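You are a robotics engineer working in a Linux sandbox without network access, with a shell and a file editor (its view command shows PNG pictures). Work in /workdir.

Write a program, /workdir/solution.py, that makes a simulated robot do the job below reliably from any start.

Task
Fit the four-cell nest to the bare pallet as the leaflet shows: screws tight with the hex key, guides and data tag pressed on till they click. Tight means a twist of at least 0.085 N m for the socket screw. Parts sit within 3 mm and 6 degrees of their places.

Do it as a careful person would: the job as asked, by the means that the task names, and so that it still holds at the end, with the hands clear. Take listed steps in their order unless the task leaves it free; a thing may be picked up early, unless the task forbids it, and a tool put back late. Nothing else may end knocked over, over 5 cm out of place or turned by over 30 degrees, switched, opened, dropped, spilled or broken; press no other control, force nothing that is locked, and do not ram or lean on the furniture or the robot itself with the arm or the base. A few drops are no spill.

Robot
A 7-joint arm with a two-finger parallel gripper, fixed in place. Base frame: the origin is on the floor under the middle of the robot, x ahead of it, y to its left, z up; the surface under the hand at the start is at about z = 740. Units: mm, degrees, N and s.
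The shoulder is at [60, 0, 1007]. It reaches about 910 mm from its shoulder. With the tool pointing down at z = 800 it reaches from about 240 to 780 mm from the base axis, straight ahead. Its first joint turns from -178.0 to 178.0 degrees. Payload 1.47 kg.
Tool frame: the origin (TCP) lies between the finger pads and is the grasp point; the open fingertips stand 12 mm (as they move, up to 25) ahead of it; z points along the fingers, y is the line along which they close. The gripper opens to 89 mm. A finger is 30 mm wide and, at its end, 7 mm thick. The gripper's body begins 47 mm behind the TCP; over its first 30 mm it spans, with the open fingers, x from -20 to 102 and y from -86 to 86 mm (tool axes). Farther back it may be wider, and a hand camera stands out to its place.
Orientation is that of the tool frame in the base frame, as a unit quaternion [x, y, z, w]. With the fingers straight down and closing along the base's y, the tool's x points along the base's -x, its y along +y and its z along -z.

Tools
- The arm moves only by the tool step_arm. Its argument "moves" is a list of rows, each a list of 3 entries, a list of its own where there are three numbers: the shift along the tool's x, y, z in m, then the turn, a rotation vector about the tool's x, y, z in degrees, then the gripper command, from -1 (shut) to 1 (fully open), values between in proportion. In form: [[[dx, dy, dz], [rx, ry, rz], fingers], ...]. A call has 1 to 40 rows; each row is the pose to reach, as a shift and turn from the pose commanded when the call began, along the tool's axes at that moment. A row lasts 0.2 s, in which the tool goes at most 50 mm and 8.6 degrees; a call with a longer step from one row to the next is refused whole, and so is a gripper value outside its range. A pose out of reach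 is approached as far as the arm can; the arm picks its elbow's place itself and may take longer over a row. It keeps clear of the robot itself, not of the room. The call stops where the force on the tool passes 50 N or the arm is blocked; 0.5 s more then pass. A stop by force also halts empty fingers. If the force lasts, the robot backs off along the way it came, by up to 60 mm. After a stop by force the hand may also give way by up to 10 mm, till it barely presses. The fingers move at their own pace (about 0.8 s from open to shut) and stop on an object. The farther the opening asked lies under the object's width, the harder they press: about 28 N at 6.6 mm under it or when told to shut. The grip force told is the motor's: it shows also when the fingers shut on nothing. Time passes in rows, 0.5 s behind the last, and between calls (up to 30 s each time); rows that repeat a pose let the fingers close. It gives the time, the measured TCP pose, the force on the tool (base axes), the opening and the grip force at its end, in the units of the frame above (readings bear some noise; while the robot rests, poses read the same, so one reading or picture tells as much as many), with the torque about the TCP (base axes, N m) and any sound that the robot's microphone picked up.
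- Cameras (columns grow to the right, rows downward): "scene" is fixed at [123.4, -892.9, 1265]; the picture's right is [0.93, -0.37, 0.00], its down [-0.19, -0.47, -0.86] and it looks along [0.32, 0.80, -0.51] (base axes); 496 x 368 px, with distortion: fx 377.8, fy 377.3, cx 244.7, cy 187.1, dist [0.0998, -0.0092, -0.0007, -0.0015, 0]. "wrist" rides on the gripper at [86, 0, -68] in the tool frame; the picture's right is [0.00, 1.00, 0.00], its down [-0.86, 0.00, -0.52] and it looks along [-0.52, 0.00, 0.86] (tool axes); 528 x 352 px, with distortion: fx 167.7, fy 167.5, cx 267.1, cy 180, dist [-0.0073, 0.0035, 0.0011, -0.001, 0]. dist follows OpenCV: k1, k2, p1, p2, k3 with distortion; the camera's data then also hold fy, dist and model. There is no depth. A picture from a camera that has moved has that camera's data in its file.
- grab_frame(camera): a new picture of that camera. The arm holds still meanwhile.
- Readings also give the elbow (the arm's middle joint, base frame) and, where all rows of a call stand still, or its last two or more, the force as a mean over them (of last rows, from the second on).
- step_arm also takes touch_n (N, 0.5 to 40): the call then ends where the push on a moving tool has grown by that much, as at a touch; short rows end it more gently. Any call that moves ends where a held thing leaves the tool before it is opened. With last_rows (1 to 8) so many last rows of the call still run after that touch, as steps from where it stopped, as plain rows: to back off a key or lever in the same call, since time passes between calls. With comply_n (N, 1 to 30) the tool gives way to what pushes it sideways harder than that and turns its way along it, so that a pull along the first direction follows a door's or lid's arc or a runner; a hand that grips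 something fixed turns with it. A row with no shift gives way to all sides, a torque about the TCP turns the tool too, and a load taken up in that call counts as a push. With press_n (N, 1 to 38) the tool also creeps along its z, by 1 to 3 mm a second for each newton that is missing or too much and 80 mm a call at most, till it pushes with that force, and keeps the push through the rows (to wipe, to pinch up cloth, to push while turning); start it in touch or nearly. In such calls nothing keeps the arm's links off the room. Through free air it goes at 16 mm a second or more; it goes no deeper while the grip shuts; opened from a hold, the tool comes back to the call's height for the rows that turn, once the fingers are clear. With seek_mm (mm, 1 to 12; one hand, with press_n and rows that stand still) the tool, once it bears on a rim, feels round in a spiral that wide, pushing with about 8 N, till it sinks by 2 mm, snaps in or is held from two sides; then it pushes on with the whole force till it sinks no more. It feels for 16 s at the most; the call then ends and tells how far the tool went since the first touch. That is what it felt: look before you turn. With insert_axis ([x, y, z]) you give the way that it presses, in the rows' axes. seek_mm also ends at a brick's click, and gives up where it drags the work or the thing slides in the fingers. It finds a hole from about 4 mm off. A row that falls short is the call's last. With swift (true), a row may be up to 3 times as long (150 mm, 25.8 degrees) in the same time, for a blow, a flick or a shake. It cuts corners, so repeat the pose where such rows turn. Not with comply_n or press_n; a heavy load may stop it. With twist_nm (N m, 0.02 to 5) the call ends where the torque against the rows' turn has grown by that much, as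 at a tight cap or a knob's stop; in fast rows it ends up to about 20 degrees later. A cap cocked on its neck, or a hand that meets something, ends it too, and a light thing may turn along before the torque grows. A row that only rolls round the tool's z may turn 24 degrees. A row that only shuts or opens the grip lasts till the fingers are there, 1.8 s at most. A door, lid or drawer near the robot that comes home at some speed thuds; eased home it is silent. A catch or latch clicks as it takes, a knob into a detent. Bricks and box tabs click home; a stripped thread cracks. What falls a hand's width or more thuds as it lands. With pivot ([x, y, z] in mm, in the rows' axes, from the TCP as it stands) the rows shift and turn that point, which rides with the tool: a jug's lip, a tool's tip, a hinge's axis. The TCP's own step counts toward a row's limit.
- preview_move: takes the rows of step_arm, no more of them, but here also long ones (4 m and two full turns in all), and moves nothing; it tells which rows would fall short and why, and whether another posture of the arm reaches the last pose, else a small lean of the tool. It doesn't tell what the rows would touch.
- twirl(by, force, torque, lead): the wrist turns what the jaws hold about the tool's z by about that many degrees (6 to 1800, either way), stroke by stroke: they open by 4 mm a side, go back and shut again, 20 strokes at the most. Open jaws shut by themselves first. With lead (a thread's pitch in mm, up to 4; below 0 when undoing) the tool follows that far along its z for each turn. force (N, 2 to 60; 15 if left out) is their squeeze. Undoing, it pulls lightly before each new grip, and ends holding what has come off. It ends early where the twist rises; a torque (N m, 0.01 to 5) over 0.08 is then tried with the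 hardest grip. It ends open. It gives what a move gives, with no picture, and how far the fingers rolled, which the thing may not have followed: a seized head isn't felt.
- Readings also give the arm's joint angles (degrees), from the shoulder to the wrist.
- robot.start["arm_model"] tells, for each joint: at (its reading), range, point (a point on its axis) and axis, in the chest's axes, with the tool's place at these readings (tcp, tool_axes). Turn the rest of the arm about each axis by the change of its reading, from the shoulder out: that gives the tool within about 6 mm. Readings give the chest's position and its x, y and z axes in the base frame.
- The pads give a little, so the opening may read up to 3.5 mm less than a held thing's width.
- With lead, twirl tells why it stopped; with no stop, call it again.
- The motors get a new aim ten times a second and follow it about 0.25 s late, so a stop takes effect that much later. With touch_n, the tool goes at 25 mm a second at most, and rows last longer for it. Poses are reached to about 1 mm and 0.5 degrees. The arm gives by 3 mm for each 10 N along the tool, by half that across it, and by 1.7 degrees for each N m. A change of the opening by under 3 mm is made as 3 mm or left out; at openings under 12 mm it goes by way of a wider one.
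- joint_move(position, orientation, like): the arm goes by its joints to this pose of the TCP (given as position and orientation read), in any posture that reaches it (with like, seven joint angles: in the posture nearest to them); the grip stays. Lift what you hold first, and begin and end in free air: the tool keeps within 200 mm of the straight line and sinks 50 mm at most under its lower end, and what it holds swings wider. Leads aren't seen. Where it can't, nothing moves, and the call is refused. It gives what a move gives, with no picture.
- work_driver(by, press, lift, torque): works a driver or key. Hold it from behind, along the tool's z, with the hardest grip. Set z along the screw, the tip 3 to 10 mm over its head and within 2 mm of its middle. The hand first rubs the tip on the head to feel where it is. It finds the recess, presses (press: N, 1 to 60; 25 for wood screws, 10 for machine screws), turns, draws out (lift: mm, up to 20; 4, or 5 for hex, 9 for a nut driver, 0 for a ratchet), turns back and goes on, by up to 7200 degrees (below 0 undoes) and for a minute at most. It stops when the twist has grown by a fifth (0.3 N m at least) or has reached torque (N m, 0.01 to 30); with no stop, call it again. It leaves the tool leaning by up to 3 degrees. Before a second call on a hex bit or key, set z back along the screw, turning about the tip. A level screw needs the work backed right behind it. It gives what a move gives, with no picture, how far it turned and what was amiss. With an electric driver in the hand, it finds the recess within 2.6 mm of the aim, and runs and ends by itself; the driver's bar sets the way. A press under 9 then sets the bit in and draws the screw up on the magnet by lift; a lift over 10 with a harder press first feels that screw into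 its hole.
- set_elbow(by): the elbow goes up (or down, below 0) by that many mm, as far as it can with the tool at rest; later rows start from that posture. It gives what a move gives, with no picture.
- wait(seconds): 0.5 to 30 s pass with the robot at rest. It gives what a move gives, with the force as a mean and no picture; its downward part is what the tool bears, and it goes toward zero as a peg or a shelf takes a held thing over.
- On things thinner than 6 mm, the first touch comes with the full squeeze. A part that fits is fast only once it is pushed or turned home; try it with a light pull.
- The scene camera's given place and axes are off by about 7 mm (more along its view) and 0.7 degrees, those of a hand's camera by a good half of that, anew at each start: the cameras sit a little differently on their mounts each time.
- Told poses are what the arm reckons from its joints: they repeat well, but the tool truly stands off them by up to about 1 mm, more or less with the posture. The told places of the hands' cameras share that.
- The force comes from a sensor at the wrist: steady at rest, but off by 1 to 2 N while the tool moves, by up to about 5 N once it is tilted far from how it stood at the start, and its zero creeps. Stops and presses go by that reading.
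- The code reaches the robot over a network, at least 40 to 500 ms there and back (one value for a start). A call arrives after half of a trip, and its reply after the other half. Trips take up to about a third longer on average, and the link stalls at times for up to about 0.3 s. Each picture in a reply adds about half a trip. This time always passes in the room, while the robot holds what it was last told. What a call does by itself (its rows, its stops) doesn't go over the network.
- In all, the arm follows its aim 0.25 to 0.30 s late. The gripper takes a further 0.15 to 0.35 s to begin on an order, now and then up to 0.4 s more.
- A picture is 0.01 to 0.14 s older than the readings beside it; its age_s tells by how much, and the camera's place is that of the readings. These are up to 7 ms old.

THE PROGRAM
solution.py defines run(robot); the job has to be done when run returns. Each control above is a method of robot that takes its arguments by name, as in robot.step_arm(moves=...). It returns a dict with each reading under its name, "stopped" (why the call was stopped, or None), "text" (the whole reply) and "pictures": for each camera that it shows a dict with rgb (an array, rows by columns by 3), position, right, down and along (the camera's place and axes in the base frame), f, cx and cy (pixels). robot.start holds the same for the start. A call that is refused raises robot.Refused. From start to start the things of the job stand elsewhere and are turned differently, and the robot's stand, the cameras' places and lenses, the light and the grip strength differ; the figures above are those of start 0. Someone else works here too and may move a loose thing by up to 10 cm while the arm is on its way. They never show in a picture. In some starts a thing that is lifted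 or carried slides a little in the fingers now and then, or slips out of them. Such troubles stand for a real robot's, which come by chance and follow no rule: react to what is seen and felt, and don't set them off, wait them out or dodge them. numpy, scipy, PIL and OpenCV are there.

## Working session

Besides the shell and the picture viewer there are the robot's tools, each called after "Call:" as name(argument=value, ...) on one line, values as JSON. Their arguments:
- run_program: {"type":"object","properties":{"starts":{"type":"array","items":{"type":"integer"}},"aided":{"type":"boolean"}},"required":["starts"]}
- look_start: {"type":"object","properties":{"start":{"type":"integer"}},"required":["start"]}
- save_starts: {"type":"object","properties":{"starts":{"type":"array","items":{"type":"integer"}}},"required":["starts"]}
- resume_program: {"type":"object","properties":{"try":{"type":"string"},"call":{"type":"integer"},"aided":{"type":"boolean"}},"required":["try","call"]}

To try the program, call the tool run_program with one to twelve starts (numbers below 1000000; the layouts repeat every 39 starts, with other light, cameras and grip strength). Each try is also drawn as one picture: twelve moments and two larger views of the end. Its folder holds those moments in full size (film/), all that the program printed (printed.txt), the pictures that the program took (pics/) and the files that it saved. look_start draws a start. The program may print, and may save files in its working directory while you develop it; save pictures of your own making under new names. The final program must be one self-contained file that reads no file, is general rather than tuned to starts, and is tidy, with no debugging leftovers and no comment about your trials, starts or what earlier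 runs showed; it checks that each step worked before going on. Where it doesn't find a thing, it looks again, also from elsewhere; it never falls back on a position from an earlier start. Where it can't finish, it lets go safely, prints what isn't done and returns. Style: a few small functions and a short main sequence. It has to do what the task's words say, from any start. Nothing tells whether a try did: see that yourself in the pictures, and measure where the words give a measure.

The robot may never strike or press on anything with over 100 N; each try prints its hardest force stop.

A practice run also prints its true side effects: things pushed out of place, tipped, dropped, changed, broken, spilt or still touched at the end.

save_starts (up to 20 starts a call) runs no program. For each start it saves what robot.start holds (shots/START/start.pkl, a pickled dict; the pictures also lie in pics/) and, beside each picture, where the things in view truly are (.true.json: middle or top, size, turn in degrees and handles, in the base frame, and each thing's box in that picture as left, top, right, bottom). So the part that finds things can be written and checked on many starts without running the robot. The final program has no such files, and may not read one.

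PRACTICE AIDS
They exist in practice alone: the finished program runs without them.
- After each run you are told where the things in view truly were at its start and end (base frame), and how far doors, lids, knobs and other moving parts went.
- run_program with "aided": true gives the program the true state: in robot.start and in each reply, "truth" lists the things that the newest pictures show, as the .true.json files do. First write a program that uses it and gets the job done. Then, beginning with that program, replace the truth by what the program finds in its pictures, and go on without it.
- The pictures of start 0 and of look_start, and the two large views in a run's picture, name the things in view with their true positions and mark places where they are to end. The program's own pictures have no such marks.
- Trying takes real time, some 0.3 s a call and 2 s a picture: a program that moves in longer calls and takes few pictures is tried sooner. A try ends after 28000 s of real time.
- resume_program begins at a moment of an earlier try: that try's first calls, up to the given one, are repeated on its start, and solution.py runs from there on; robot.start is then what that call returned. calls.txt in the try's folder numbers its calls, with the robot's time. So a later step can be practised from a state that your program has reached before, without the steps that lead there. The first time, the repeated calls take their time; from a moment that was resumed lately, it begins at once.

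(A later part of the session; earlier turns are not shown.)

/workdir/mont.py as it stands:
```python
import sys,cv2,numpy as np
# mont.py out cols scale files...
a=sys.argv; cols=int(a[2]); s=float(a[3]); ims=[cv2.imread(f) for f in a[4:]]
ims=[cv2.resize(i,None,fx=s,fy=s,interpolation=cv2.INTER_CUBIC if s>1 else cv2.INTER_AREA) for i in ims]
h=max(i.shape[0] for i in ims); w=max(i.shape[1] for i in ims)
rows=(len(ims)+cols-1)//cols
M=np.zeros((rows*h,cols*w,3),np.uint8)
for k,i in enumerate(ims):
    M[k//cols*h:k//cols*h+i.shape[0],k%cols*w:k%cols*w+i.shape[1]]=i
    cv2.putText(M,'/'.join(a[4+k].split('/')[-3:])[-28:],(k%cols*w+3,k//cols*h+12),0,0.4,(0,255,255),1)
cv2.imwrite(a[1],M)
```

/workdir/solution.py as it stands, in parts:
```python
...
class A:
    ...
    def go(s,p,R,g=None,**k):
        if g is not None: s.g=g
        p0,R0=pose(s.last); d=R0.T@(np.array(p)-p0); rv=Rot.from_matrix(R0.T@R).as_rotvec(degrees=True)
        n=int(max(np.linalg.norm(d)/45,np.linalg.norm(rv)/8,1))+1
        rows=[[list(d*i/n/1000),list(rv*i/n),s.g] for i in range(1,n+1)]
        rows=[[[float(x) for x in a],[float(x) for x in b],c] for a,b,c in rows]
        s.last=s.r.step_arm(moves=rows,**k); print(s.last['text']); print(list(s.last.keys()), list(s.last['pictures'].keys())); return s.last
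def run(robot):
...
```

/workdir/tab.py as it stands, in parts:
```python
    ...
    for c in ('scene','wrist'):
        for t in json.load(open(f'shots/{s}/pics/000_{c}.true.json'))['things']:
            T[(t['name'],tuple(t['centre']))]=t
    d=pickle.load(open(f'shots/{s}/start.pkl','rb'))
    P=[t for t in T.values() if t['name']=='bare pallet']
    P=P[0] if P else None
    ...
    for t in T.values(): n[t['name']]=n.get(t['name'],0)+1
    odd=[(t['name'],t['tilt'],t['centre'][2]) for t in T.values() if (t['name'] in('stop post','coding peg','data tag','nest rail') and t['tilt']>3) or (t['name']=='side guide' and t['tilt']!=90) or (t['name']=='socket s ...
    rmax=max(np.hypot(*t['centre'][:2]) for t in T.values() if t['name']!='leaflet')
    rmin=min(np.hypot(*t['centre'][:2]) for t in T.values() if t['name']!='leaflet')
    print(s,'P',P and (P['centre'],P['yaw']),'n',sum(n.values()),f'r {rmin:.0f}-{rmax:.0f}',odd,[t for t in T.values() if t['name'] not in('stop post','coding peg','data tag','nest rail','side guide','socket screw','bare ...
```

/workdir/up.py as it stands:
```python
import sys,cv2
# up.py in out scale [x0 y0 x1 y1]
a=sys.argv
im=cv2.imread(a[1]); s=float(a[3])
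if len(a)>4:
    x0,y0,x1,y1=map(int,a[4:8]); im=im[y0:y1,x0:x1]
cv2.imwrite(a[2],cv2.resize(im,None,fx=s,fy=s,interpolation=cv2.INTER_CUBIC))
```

View /workdir/v/a.png

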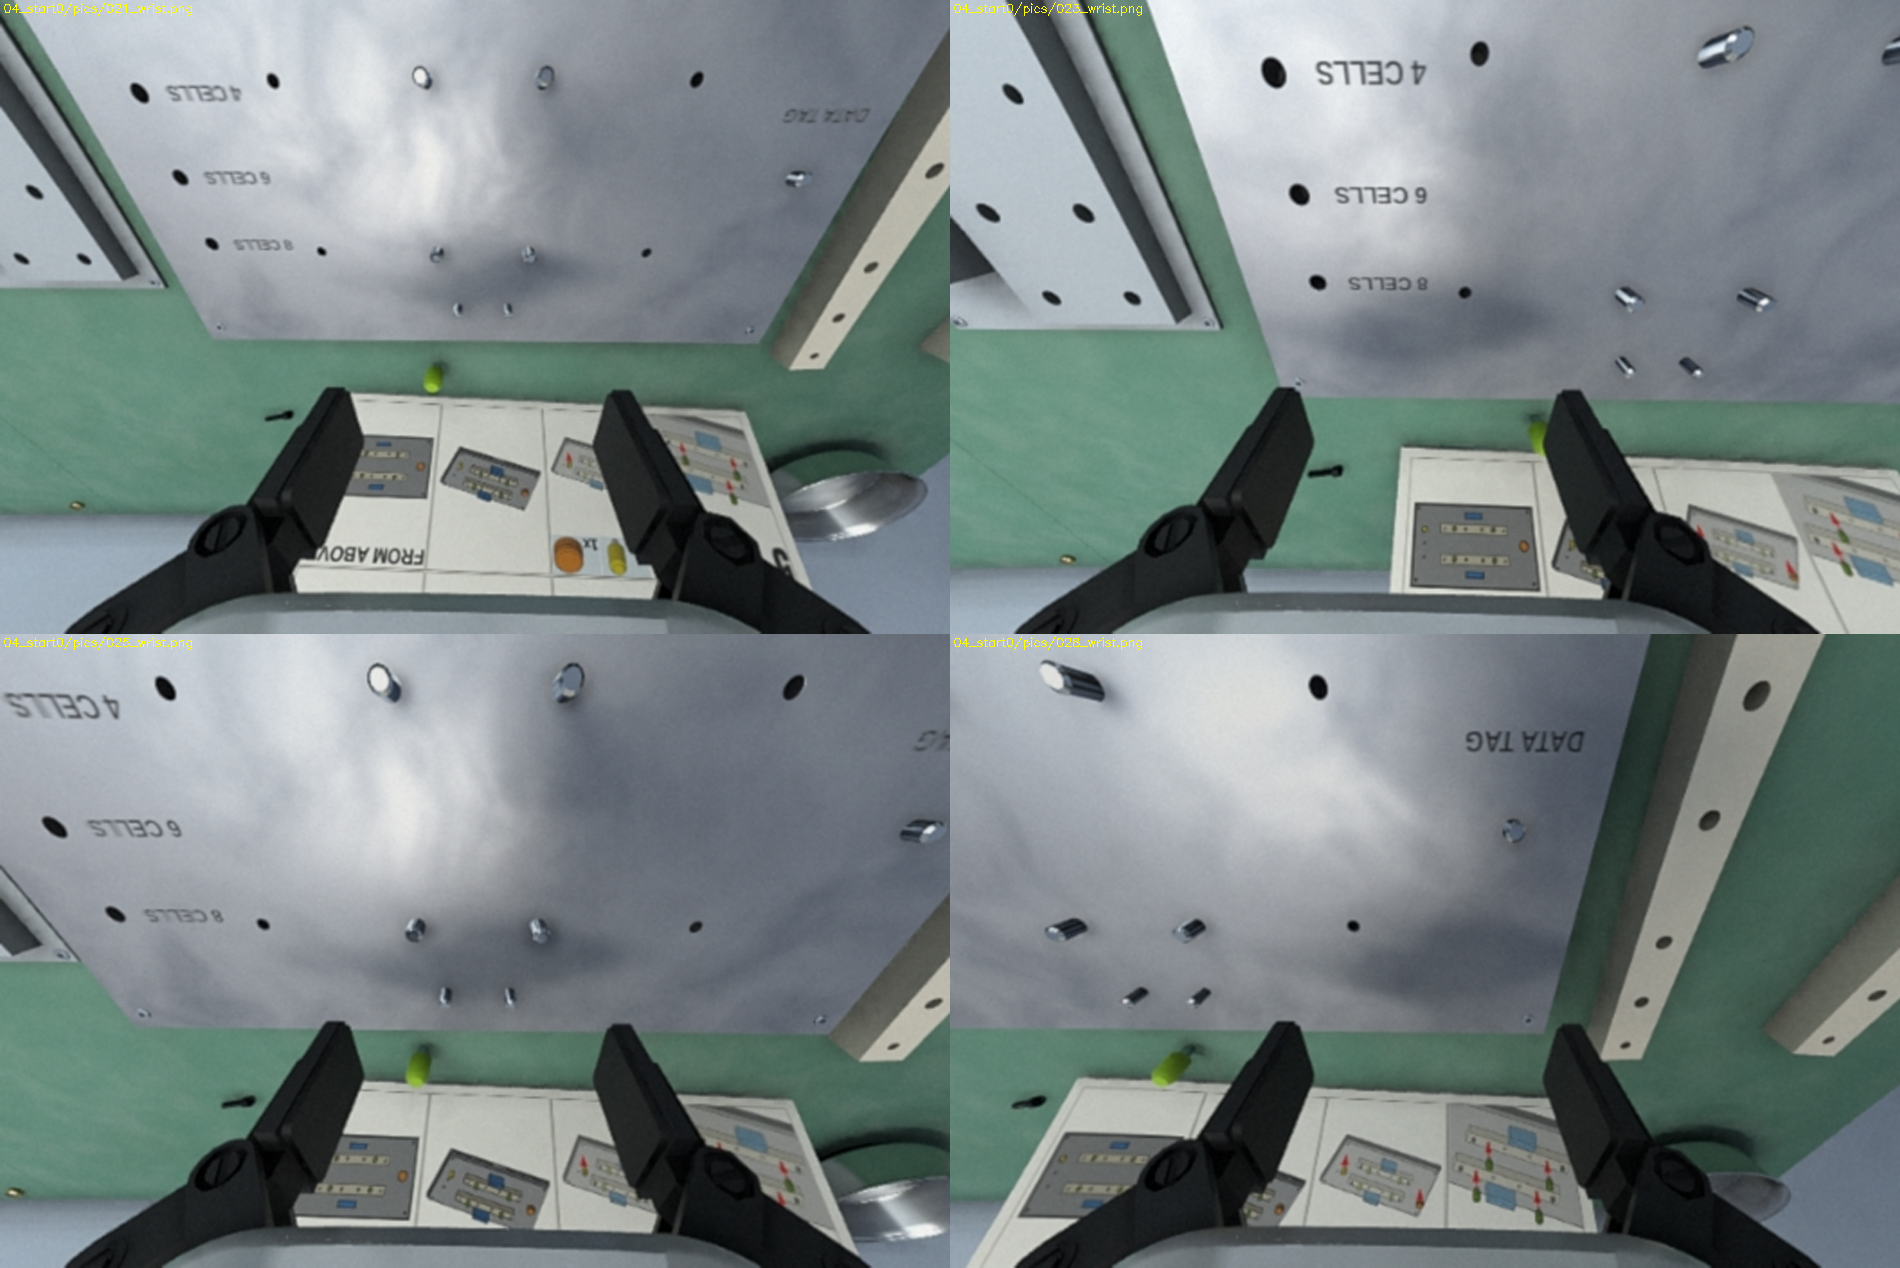

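View /workdir/v/b.png

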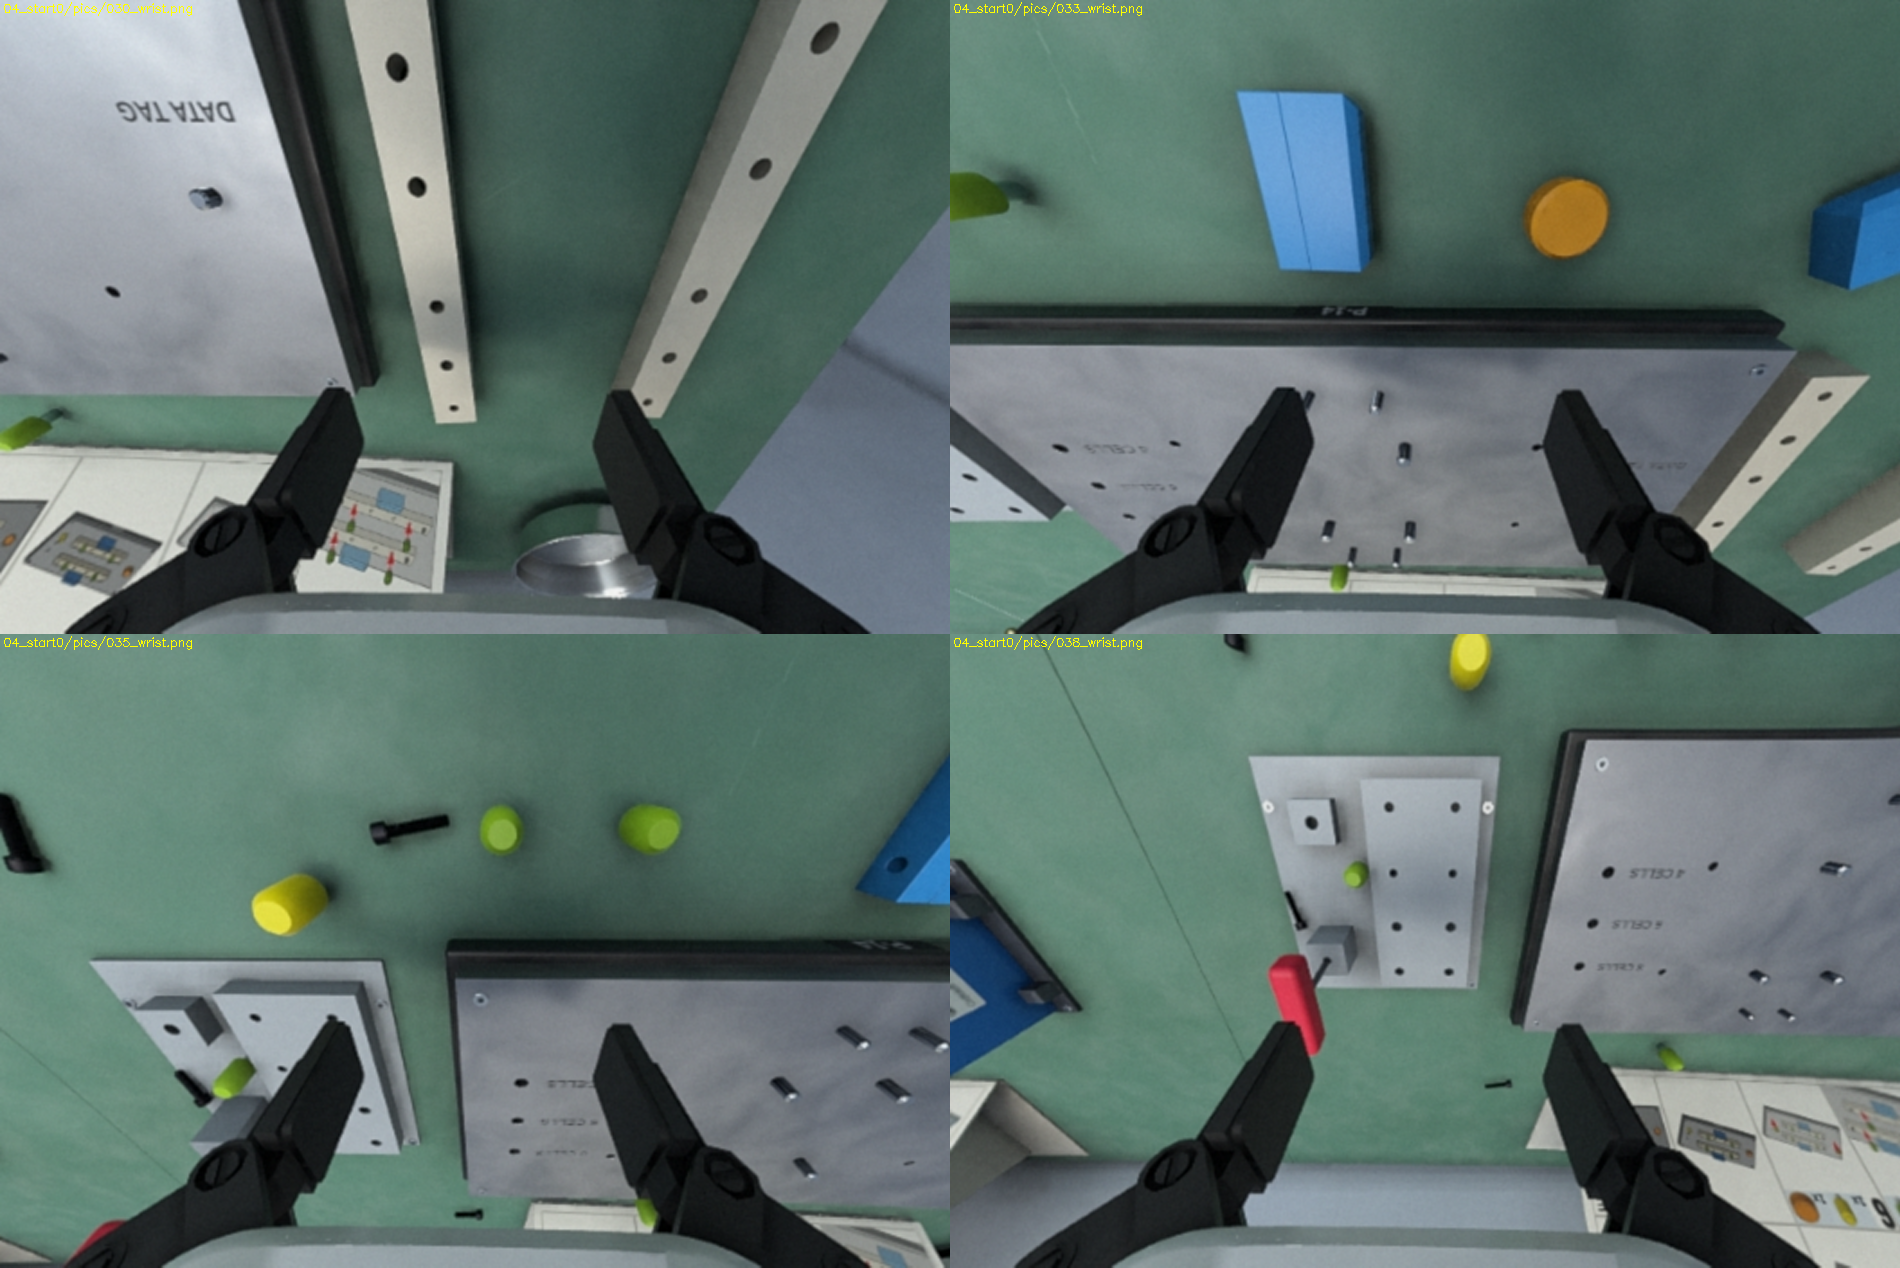

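View /workdir/runs/004_start0/film.png

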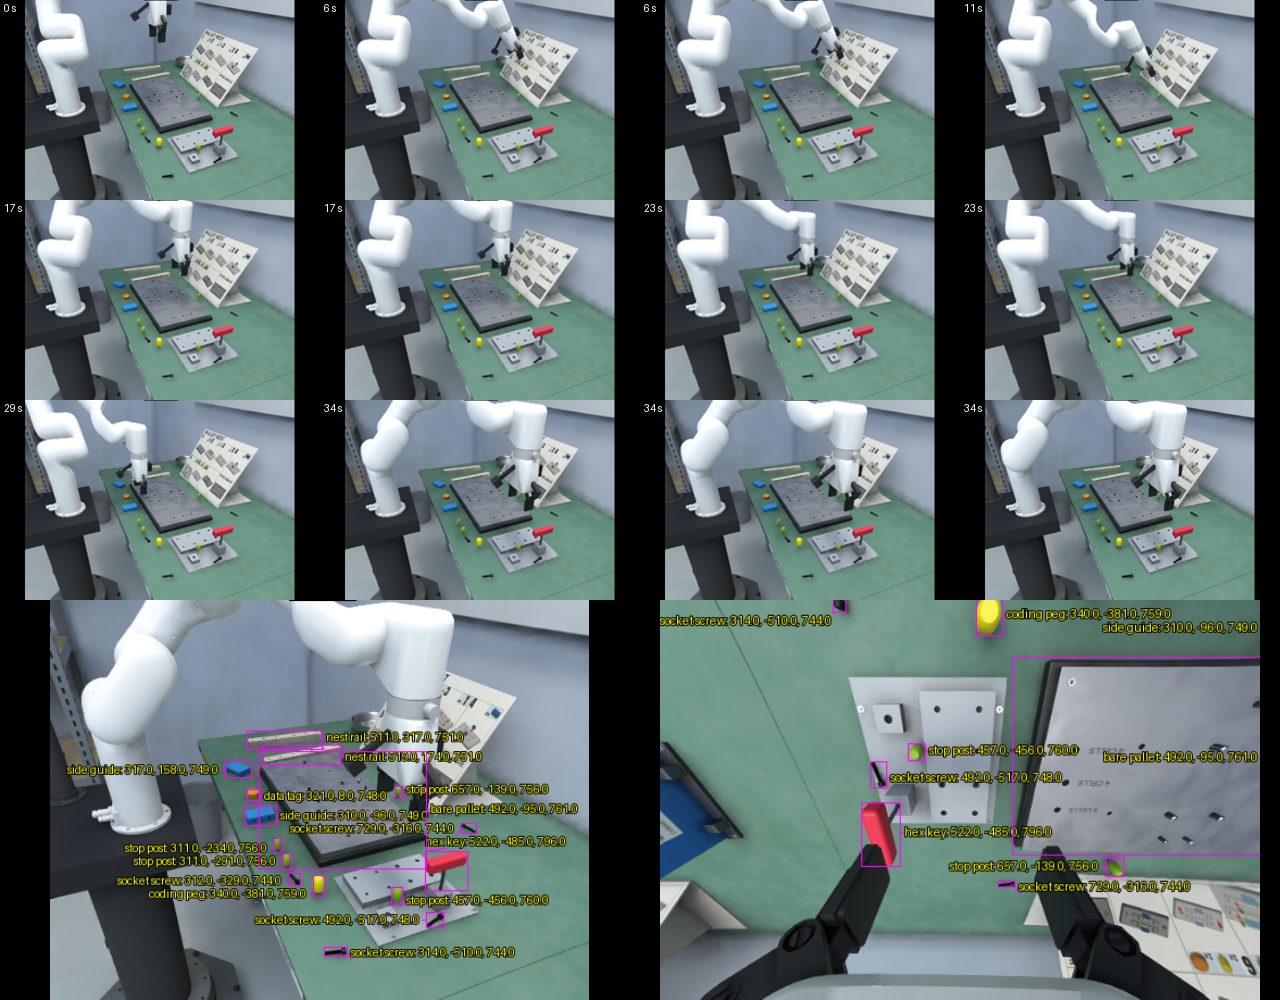

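```bash
cd /workdir; cat > tab2.py <<'E'
import json,numpy as np,pickle,cv2
from scipy.spatial.transform import Rotation as Rot
M=np.full((800,1400,3),255,np.uint8)
def px(u,v): return int(650+u),int(520-v)
col={'stop post':(0,200,0),'coding peg':(0,200,255),'data tag':(0,100,255),'side guide':(255,0,0),'socket screw':(0,0,0),'nest rail':(150,150,150),'leaflet':(255,0,255),'hex key':(0,0,255)}
PP={}
for s in range(39):
    T={}
    for c in ('scene','wrist'):
        for t in json.load(open(f'shots/{s}/pics/000_{c}.true.json'))['things']:
            T[(t['name'],tuple(t['centre']))]=t
    d=pickle.load(open(f'shots/{s}/start.pkl','rb'))
    w=d['pictures']['wrist']; R=Rot.from_quat(d['orientation']).as_matrix()
    P=[t for t in T.values() if t['name']=='bare pallet']; K=[t for t in T.values() if t['name']=='hex key']
    if P: c=np.array(P[0]['centre'][:2]); yaw=P[0]['yaw']
    elif K:
        yaw=K[0]['yaw']-90; a=np.radians(yaw); c=np.array(K[0]['centre'][:2])-390*np.array([np.cos(a),np.sin(a)])-30*np.array([-np.sin(a),np.cos(a)])
    else: c=None
    if s%3==0: print(s,np.round(R.T@(w['position']-d['position'])),np.round(R.T@w['along'],2),np.round(R.T@w['right'],2),w['f'],w['cx'],w['cy'],w['rgb'].shape,np.round(w['dist'],3),np.round(d['pictures']['scene']['position']),d['pictures']['scene']['f'])
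    if c is None: continue
    a=np.radians(yaw); Q=np.array([[np.cos(a),np.sin(a)],[-np.sin(a),np.cos(a)]])
    cv2.circle(M,px(*(Q@(np.array([60,0])-c))),6,(0,0,180),-1)
    for t in T.values():
        q=Q@(np.array(t['centre'][:2])-c)
        if t['name'] in('nest rail','leaflet','bare pallet','hex key'):
            b=cv2.boxPoints((px(*q),tuple(t['size'][:2]),-(t['yaw']-yaw)))
            cv2.polylines(M,[b.astype(int)],True,col.get(t['name'],(0,0,0)))
        else:
            cv2.circle(M,px(*q),4,col.get(t['name'],(200,0,200)),-1)
            if t['name']=='socket screw' or t['tilt'] not in (0,) and t['name']!='side guide': cv2.putText(M,str(s),px(q[0]+4,q[1]),0,0.3,(0,0,0))
for u in range(-600,800,100): cv2.putText(M,str(u),px(u,-270),0,0.4,(0,0,0))
for v in range(-200,500,100): cv2.putText(M,str(v),px(-640,v),0,0.4,(0,0,0))
cv2.imwrite('v/a.png',M)
E
python3 tab2.py; python3 up.py shots/2/pics/000_scene.png v/c1.png 4 150 0 300 150;  python3 up.py shots/11/pics/000_scene.png v/c2.png 4 60 0 210 150; python3 up.py shots/7/pics/000_scene.png v/c3.png 4 200 0 350 150; python3 mont.py v/b.png 3 1 v/c1.png v/c2.png v/c3.png
```

```text
0 [ 87.  -0. -68.] [-0.52 -0.    0.86] [-0.  1. -0.] 167.7 267.1 180.0 (352, 528, 3) [-0.007  0.004  0.001 -0.001  0.   ] [ 123. -893. 1265.] 377.8
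3 [ 86.  -0. -69.] [-0.52  0.    0.86] [-0.  1. -0.] 167.7 267.1 180.0 (352, 528, 3) [-0.007  0.004  0.001 -0.001  0.   ] [ 166.  840. 1167.] 473.0
6 [ 88.   0. -68.] [-0.52 -0.    0.86] [-0.  1.  0.] 167.7 267.1 180.0 (352, 528, 3) [-0.007  0.004  0.001 -0.001  0.   ] [ 805. -885. 1178.] 487.9
9 [ 87.   0. -69.] [-0.52 -0.    0.86] [0. 1. 0.] 167.7 267.1 180.0 (352, 528, 3) [-0.007  0.004  0.001 -0.001  0.   ] [-525.  707. 1237.] 439.5
12 [ 87.  -0. -69.] [-0.52 -0.    0.86] [-0.  1.  0.] 167.7 267.1 180.0 (352, 528, 3) [-0.007  0.004  0.001 -0.001  0.   ] [ 810. -492. 1070.] 411.2
15 [ 86.   0. -69.] [-0.52  0.    0.86] [-0.  1. -0.] 167.7 267.1 180.0 (352, 528, 3) [-0.007  0.004  0.001 -0.001  0.   ] [ 790. -757. 1285.] 487.9
18 [ 87.   0. -69.] [-0.52  0.    0.86] [0. 1. 0.] 167.7 267.1 180.0 (352, 528, 3) [-0.007  0.004  0.001 -0.001  0.   ] [ 453. -617. 1153.] 430.6
21 [ 87.  -0. -69.] [-0.52 -0.    0.86] [-0.  1.  0.] 167.7 267.1 180.0 (352, 528, 3) [-0.007  0.004  0.001 -0.001  0.   ] [ 678. -447. 1072.] 487.0
24 [ 86.  -0. -69.] [-0.52 -0.    0.86] [0. 1. 0.] 167.7 267.1 180.0 (352, 528, 3) [-0.007  0.004  0.001 -0.001  0.   ] [ 567. -419. 1270.] 454.9
27 [ 86.   0. -69.] [-0.52 -0.    0.86] [-0.  1.  0.] 167.7 267.1 180.0 (352, 528, 3) [-0.007  0.004  0.001 -0.001  0.   ] [-359. -903. 1311.] 383.7
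30 [ 87.  -0. -69.] [-0.52  0.    0.86] [-0.  1. -0.] 167.7 267.1 180.0 (352, 528, 3) [-0.007  0.004  0.001 -0.001  0.   ] [-185. -860. 1200.] 487.9
33 [ 86.  -0. -69.] [-0.52  0.    0.86] [0. 1. 0.] 167.7 267.1 180.0 (352, 528, 3) [-0.007  0.004  0.001 -0.001  0.   ] [ 896. -327. 1073.] 471.4
36 [ 86.   0. -68.] [-0.52 -0.    0.86] [-0.  1.  0.] 167.7 267.1 180.0 (352, 528, 3) [-0.007  0.004  0.001 -0.001  0.   ] [-781.  819. 1439.] 487.9
```

View /workdir/v/a.png

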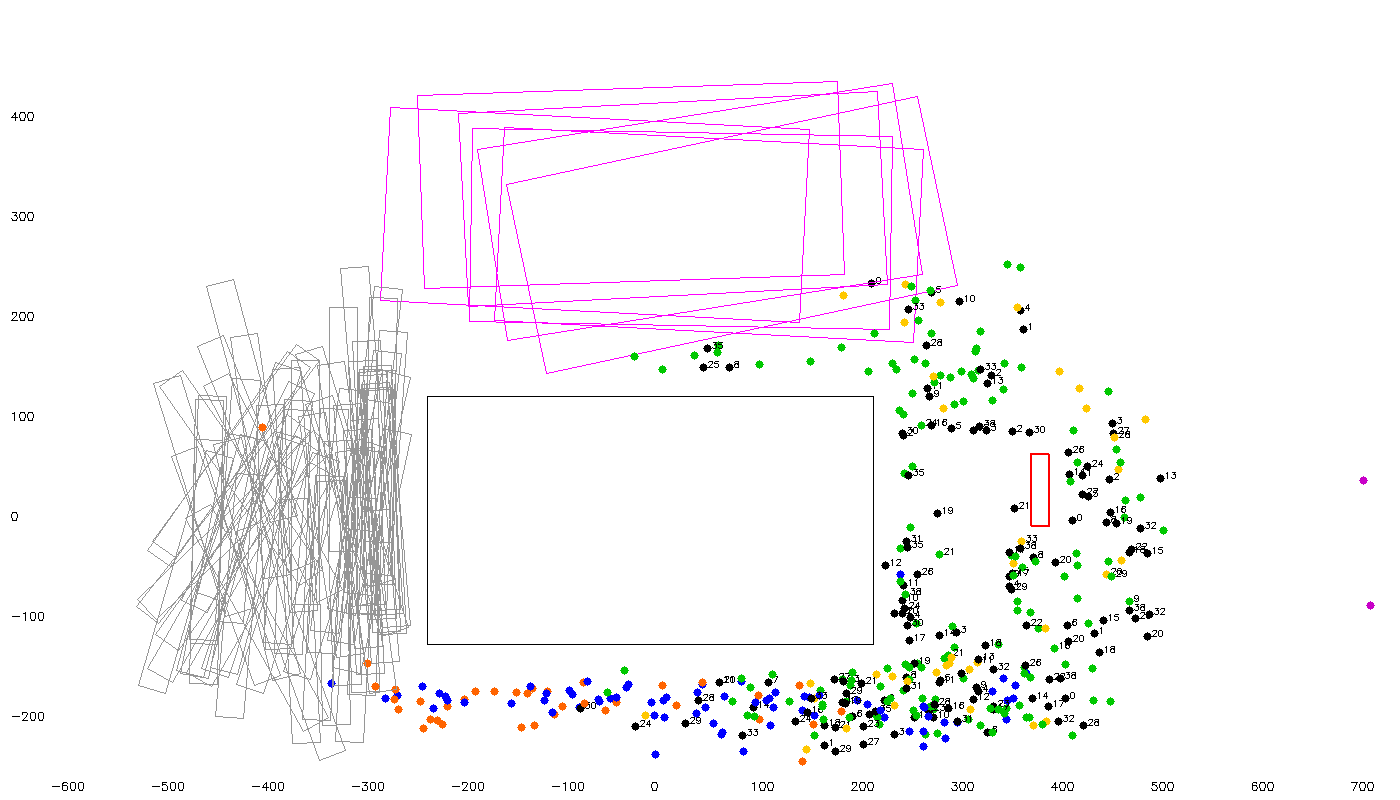

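View /workdir/v/b.png

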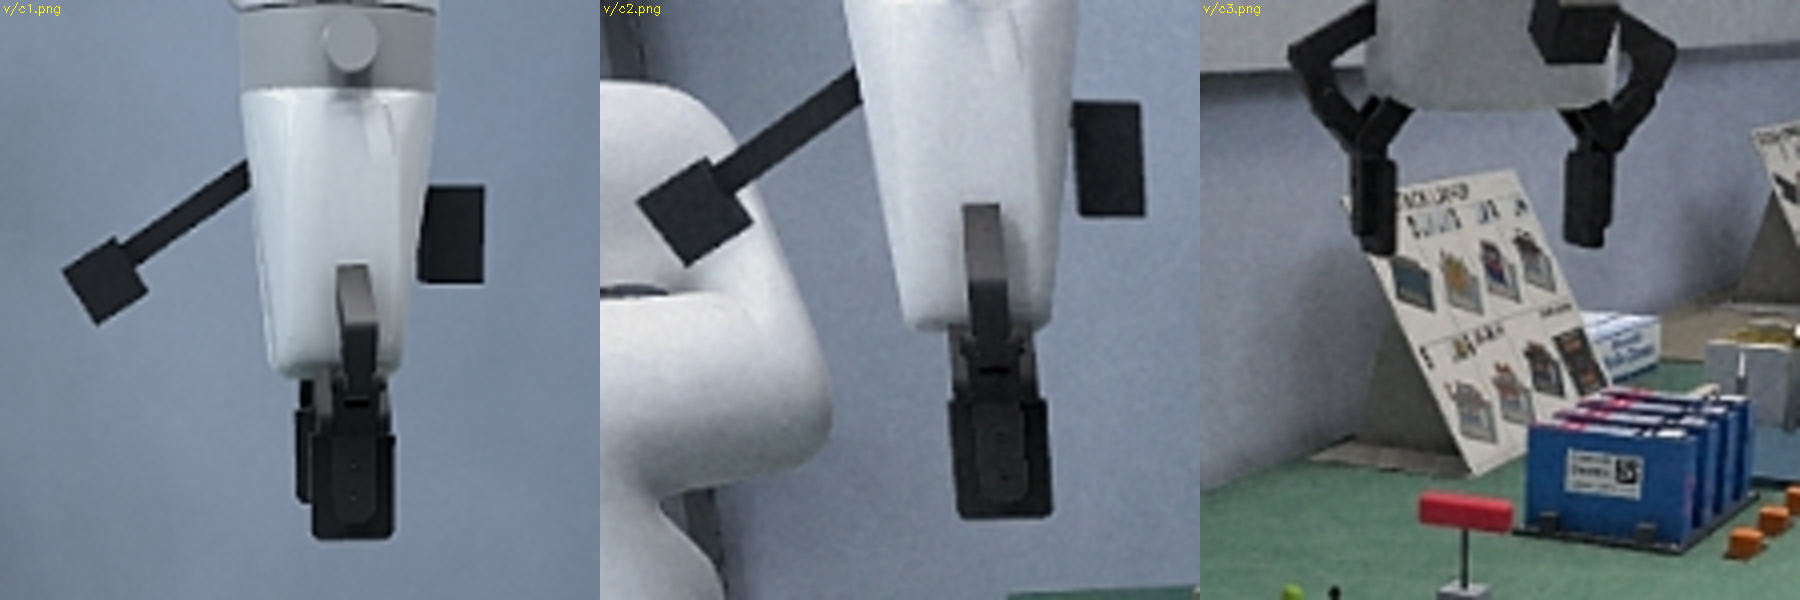

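```bash
cd /workdir; cat > solution.py <<'E'
import numpy as np, pickle
from scipy.spatial.transform import Rotation as Rot
def pose(r): return np.array(r['position'],float), Rot.from_quat(r['orientation']).as_matrix()
def down(yaw,pitch=0):
    return Rot.from_euler('z',yaw,degrees=True).as_matrix()@Rot.from_euler('y',-pitch,degrees=True).as_matrix()@np.diag([-1.,1,-1])
LOG=[]; F=open('log.txt','w')
class A:
    def __init__(s,robot): s.r=robot; s.last=robot.start; s.g=1; s.cmd=pose(s.last)
    def rows(s,p,R,step=45):
        p0,R0=s.cmd; d=R0.T@(np.array(p)-p0); rv=Rot.from_matrix(R0.T@R).as_rotvec(degrees=True)
        n=int(max(np.linalg.norm(d)/step,np.linalg.norm(rv)/8,1))+1
        return [[(d*i/n/1000).tolist(),(rv*i/n).tolist(),s.g] for i in range(1,n+1)]
    def note(s,tag,p,R):
        pm,Rm=pose(s.last)
        print(tag,np.round(p,1),'err',np.round(pm-p,1),np.round(Rot.from_matrix(Rm@R.T).as_rotvec(degrees=True),2),s.last['joint angles'],s.last['wrist_force'],s.last['width'],s.last['stopped'],s.last['time_s'],file=F,flush=True)
    def go(s,p,R,g=None,step=45,**k):
        if g is not None: s.g=g
        s.last=s.r.step_arm(moves=s.rows(p,R,step),**k); s.cmd=(np.array(p,float),R); s.note('go',*s.cmd); return s.last
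    def jm(s,p,R,like):
        s.last=s.r.joint_move(position=list(map(float,p)),orientation=Rot.from_matrix(R).as_quat().tolist(),like=like); s.cmd=(np.array(p,float),R); s.note('jm',*s.cmd)
    def pic(s,c='wrist'):
        r=s.r.grab_frame(camera=c); LOG.append(r); s.last=r; s.note('  pic',*s.cmd)
def run(robot):
    a=A(robot)
    a.jm([500,-95,1000],down(0),[0,0,0,100,0,80,170]); print(a.last['text'],file=F); a.pic()
    print(robot.preview_move(moves=[[[-0.5,0,0],[0,0,0],1]]),file=F)
    print(robot.preview_move(moves=[[[-0.1,0,0],[0,0,0],1]]),file=F)
    for y in (-95,-94,-93,-92.5,-92,-91.7,-91.4,-95,-95,-95): a.go([500,y,1000],down(0))
    for yaw,like in ((0,170),(90,80),(180,0),(-90,-90)):
        R=down(yaw)
        for (x,y,z) in ((492,-95,950),(492,-220,890),(492,30,890)):
            p=np.array([x,y,z])-R[:,0]*50
            if z==950: a.jm(p,R,[0,0,0,100,0,80,like])
            else: a.go(p,R)
            a.pic()
    R=down(180); a.jm([492,-95,950],R,[0,0,0,100,0,80,0])
    for pitch in (-25,25): a.go([492,-95,920],down(180,pitch)); a.pic()
    for p in ([480,174,900],[560,174,850],[400,174,850],[380,-420,920],[300,-420,880],[400,-485,920],[250,-96,830],[250,8,830],[250,-260,830],[260,-380,830]):
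        a.go([p[0],p[1],930],R); a.go(p,R); a.pic()
    a.go([492,-200,930],R); a.go([492,-200,810],R,g=-1); a.go([492,-200,810],R); a.pic()
    a.go([492,-200,790],R,step=1,touch_n=2); print(a.last['text'],file=F)
    a.cmd=pose(a.last)
    a.go(a.cmd[0],R); a.go(a.cmd[0]+[0,0,20],R)
    a.go([492,-200,790],R,step=10,touch_n=2); a.cmd=pose(a.last);a.go(a.cmd[0]+[0,0,20],R)
    pickle.dump(LOG,open('log.pkl','wb'))
E
```

```text
(no output)
```

Call:
run_program(starts=[0])

```text
start 0: the program crashed; ended at 3 s after 2 calls; force stops 0; side effects: none; picture: runs/005_start0/film.png
truly, at the start (base frame, mm): nest rail middle [519.0, 174.0, 751.0], turned 4.0 degrees; stop post middle [311.0, -234.0, 756.0], turned 119.0 degrees; stop post middle [311.0, -291.0, 756.0], turned -89.0 degrees; nest rail middle [511.0, 317.0, 751.0], turned -4.0 degrees; stop post middle [657.0, -139.0, 756.0], turned 44.0 degrees; stop post middle [457.0, -456.0, 760.0], turned -85.0 degrees; coding peg middle [340.0, -381.0, 759.0], turned -109.0 degrees; side guide middle [317.0, 158.0, 749.0], turned -61.0 degrees; socket screw middle [729.0, -316.0, 744.0], turned 1.0 degrees; socket screw middle [492.0, -517.0, 748.0], turned -168.0 degrees; side guide middle [310.0, -96.0, 749.0], turned 179.0 degrees; socket screw middle [314.0, -510.0, 744.0], turned -126.0 degrees; socket screw middle [312.0, -329.0, 744.0], turned 171.0 degrees; data tag middle [321.0, 8.0, 748.0], turned 53.0 degrees; bare pallet middle [492.0, -95.0, 761.0], turned -90.0 degrees; leaflet middle [797.0, -40.0, 873.0], turned -93.0 degrees
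truly, at the end (base frame, mm): nest rail middle [519.0, 174.0, 751.0], turned 4.0 degrees; stop post middle [311.0, -234.0, 756.0], turned 119.0 degrees; stop post middle [311.0, -291.0, 756.0], turned -89.0 degrees; nest rail middle [511.0, 317.0, 751.0], turned -4.0 degrees; stop post middle [657.0, -139.0, 756.0], turned 44.0 degrees; stop post middle [457.0, -456.0, 760.0], turned -85.0 degrees; coding peg middle [340.0, -381.0, 759.0], turned -109.0 degrees; side guide middle [317.0, 158.0, 749.0], turned -61.0 degrees; socket screw middle [729.0, -316.0, 744.0], turned 1.0 degrees; socket screw middle [492.0, -517.0, 748.0], turned -168.0 degrees; side guide middle [310.0, -96.0, 749.0], turned 179.0 degrees; socket screw middle [314.0, -510.0, 744.0], turned -126.0 degrees; socket screw middle [312.0, -329.0, 744.0], turned 171.0 degrees; data tag middle [321.0, 8.0, 748.0], turned 53.0 degrees; bare pallet middle [492.0, -95.0, 761.0], turned -90.0 degrees; leaflet middle [797.0, -40.0, 873.0], turned -93.0 degrees
Traceback (most recent call last):
  File "solution.py", line 25, in run
    a.jm([500,-95,1000],down(0),[0,0,0,100,0,80,170]); print(a.last['text'],file=F); a.pic()
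                                                                                     ~~~~~^^
  File "solution.py", line 22, in pic
    r=s.r.grab_frame(camera=c); LOG.append(r); s.last=r; s.note('  pic',*s.cmd)
                                                         ~~~~~~^^^^^^^^^^^^^^^^
  File "solution.py", line 14, in note
    pm,Rm=pose(s.last)
          ~~~~^^^^^^^^
  File "solution.py", line 3, in pose
    def pose(r): return np.array(r['position'],float), Rot.from_quat(r['orientation']).as_matrix()
                                 ~^^^^^^^^^^^^
KeyError: 'position'
```

```bash
cd /workdir; D=$(ls -d runs/*|tail -1); ls $D; cut -c1-420 $D/log.txt
```

```text
calls.txt
film
film.png
log.txt
pics
printed.txt
solution.py
jm [ 500.  -95. 1000.] err [ 0.  -0.3 -0.3] [0.11 0.11 0.11] [-6.9, -4.7, -5.2, 116.8, -0.4, 68.1, 168.0] [0.3, 0.0, -0.3] 88.8 None 2.7
time_s: 2.7
position: [500.0, -95.3, 999.7]
orientation: [-0.001, 1.0, 0.001, -0.001]
wrist_force: [0.3, 0.0, -0.3]
moment: [0.01, 0.04, -0.01]
width: 88.8
grasp_force: 0.1
joint angles: [-6.9, -4.7, -5.2, 116.8, -0.4, 68.1, 168.0]
elbow: [87.1, -7.7, 1302.9]
chest position: [0.1, 0.2, 1007.1]
chest axes: [[1.0, 0.0, 0.0], [0.0, 1.0, 0.0], [0.0, 0.0, 1.0]]
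```

```bash
cd /workdir; sed -i "s/LOG.append(r); s.last=r; s.note('  pic',\*s.cmd)/LOG.append((s.last,r))/" solution.py
```

```text
(no output)
```

Call:
run_program(starts=[0], aided=true)

```text
start 0: the program ran to its end; ended at 114 s after 82 calls; force stops 0; side effects: none; picture: runs/006_start0/film.png
truly, at the start (base frame, mm): nest rail middle [519.0, 174.0, 751.0], turned 4.0 degrees; stop post middle [311.0, -234.0, 756.0], turned 119.0 degrees; stop post middle [311.0, -291.0, 756.0], turned -89.0 degrees; nest rail middle [511.0, 317.0, 751.0], turned -4.0 degrees; stop post middle [657.0, -139.0, 756.0], turned 44.0 degrees; stop post middle [457.0, -456.0, 760.0], turned -85.0 degrees; coding peg middle [340.0, -381.0, 759.0], turned -109.0 degrees; side guide middle [317.0, 158.0, 749.0], turned -61.0 degrees; socket screw middle [729.0, -316.0, 744.0], turned 1.0 degrees; socket screw middle [492.0, -517.0, 748.0], turned -168.0 degrees; side guide middle [310.0, -96.0, 749.0], turned 179.0 degrees; socket screw middle [314.0, -510.0, 744.0], turned -126.0 degrees; socket screw middle [312.0, -329.0, 744.0], turned 171.0 degrees; data tag middle [321.0, 8.0, 748.0], turned 53.0 degrees; bare pallet middle [492.0, -95.0, 761.0], turned -90.0 degrees; leaflet middle [797.0, -40.0, 873.0], turned -93.0 degrees
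truly, at the end (base frame, mm): nest rail middle [519.0, 174.0, 751.0], turned 4.0 degrees; stop post middle [311.0, -234.0, 756.0], turned 119.0 degrees; stop post middle [311.0, -291.0, 756.0], turned -89.0 degrees; nest rail middle [511.0, 317.0, 751.0], turned -4.0 degrees; stop post middle [657.0, -139.0, 756.0], turned 44.0 degrees; stop post middle [457.0, -456.0, 760.0], turned -85.0 degrees; coding peg middle [340.0, -381.0, 759.0], turned -109.0 degrees; side guide middle [317.0, 158.0, 749.0], turned -61.0 degrees; socket screw middle [729.0, -316.0, 744.0], turned 1.0 degrees; socket screw middle [492.0, -517.0, 748.0], turned -168.0 degrees; side guide middle [310.0, -96.0, 749.0], turned 179.0 degrees; socket screw middle [314.0, -510.0, 744.0], turned -126.0 degrees; socket screw middle [312.0, -329.0, 744.0], turned 171.0 degrees; data tag middle [321.0, 8.0, 748.0], turned 53.0 degrees; bare pallet middle [492.0, -95.0, 761.0], turned -90.0 degrees; hex key middle [522.0, -485.0, 796.0], turned 0.0 degrees
```

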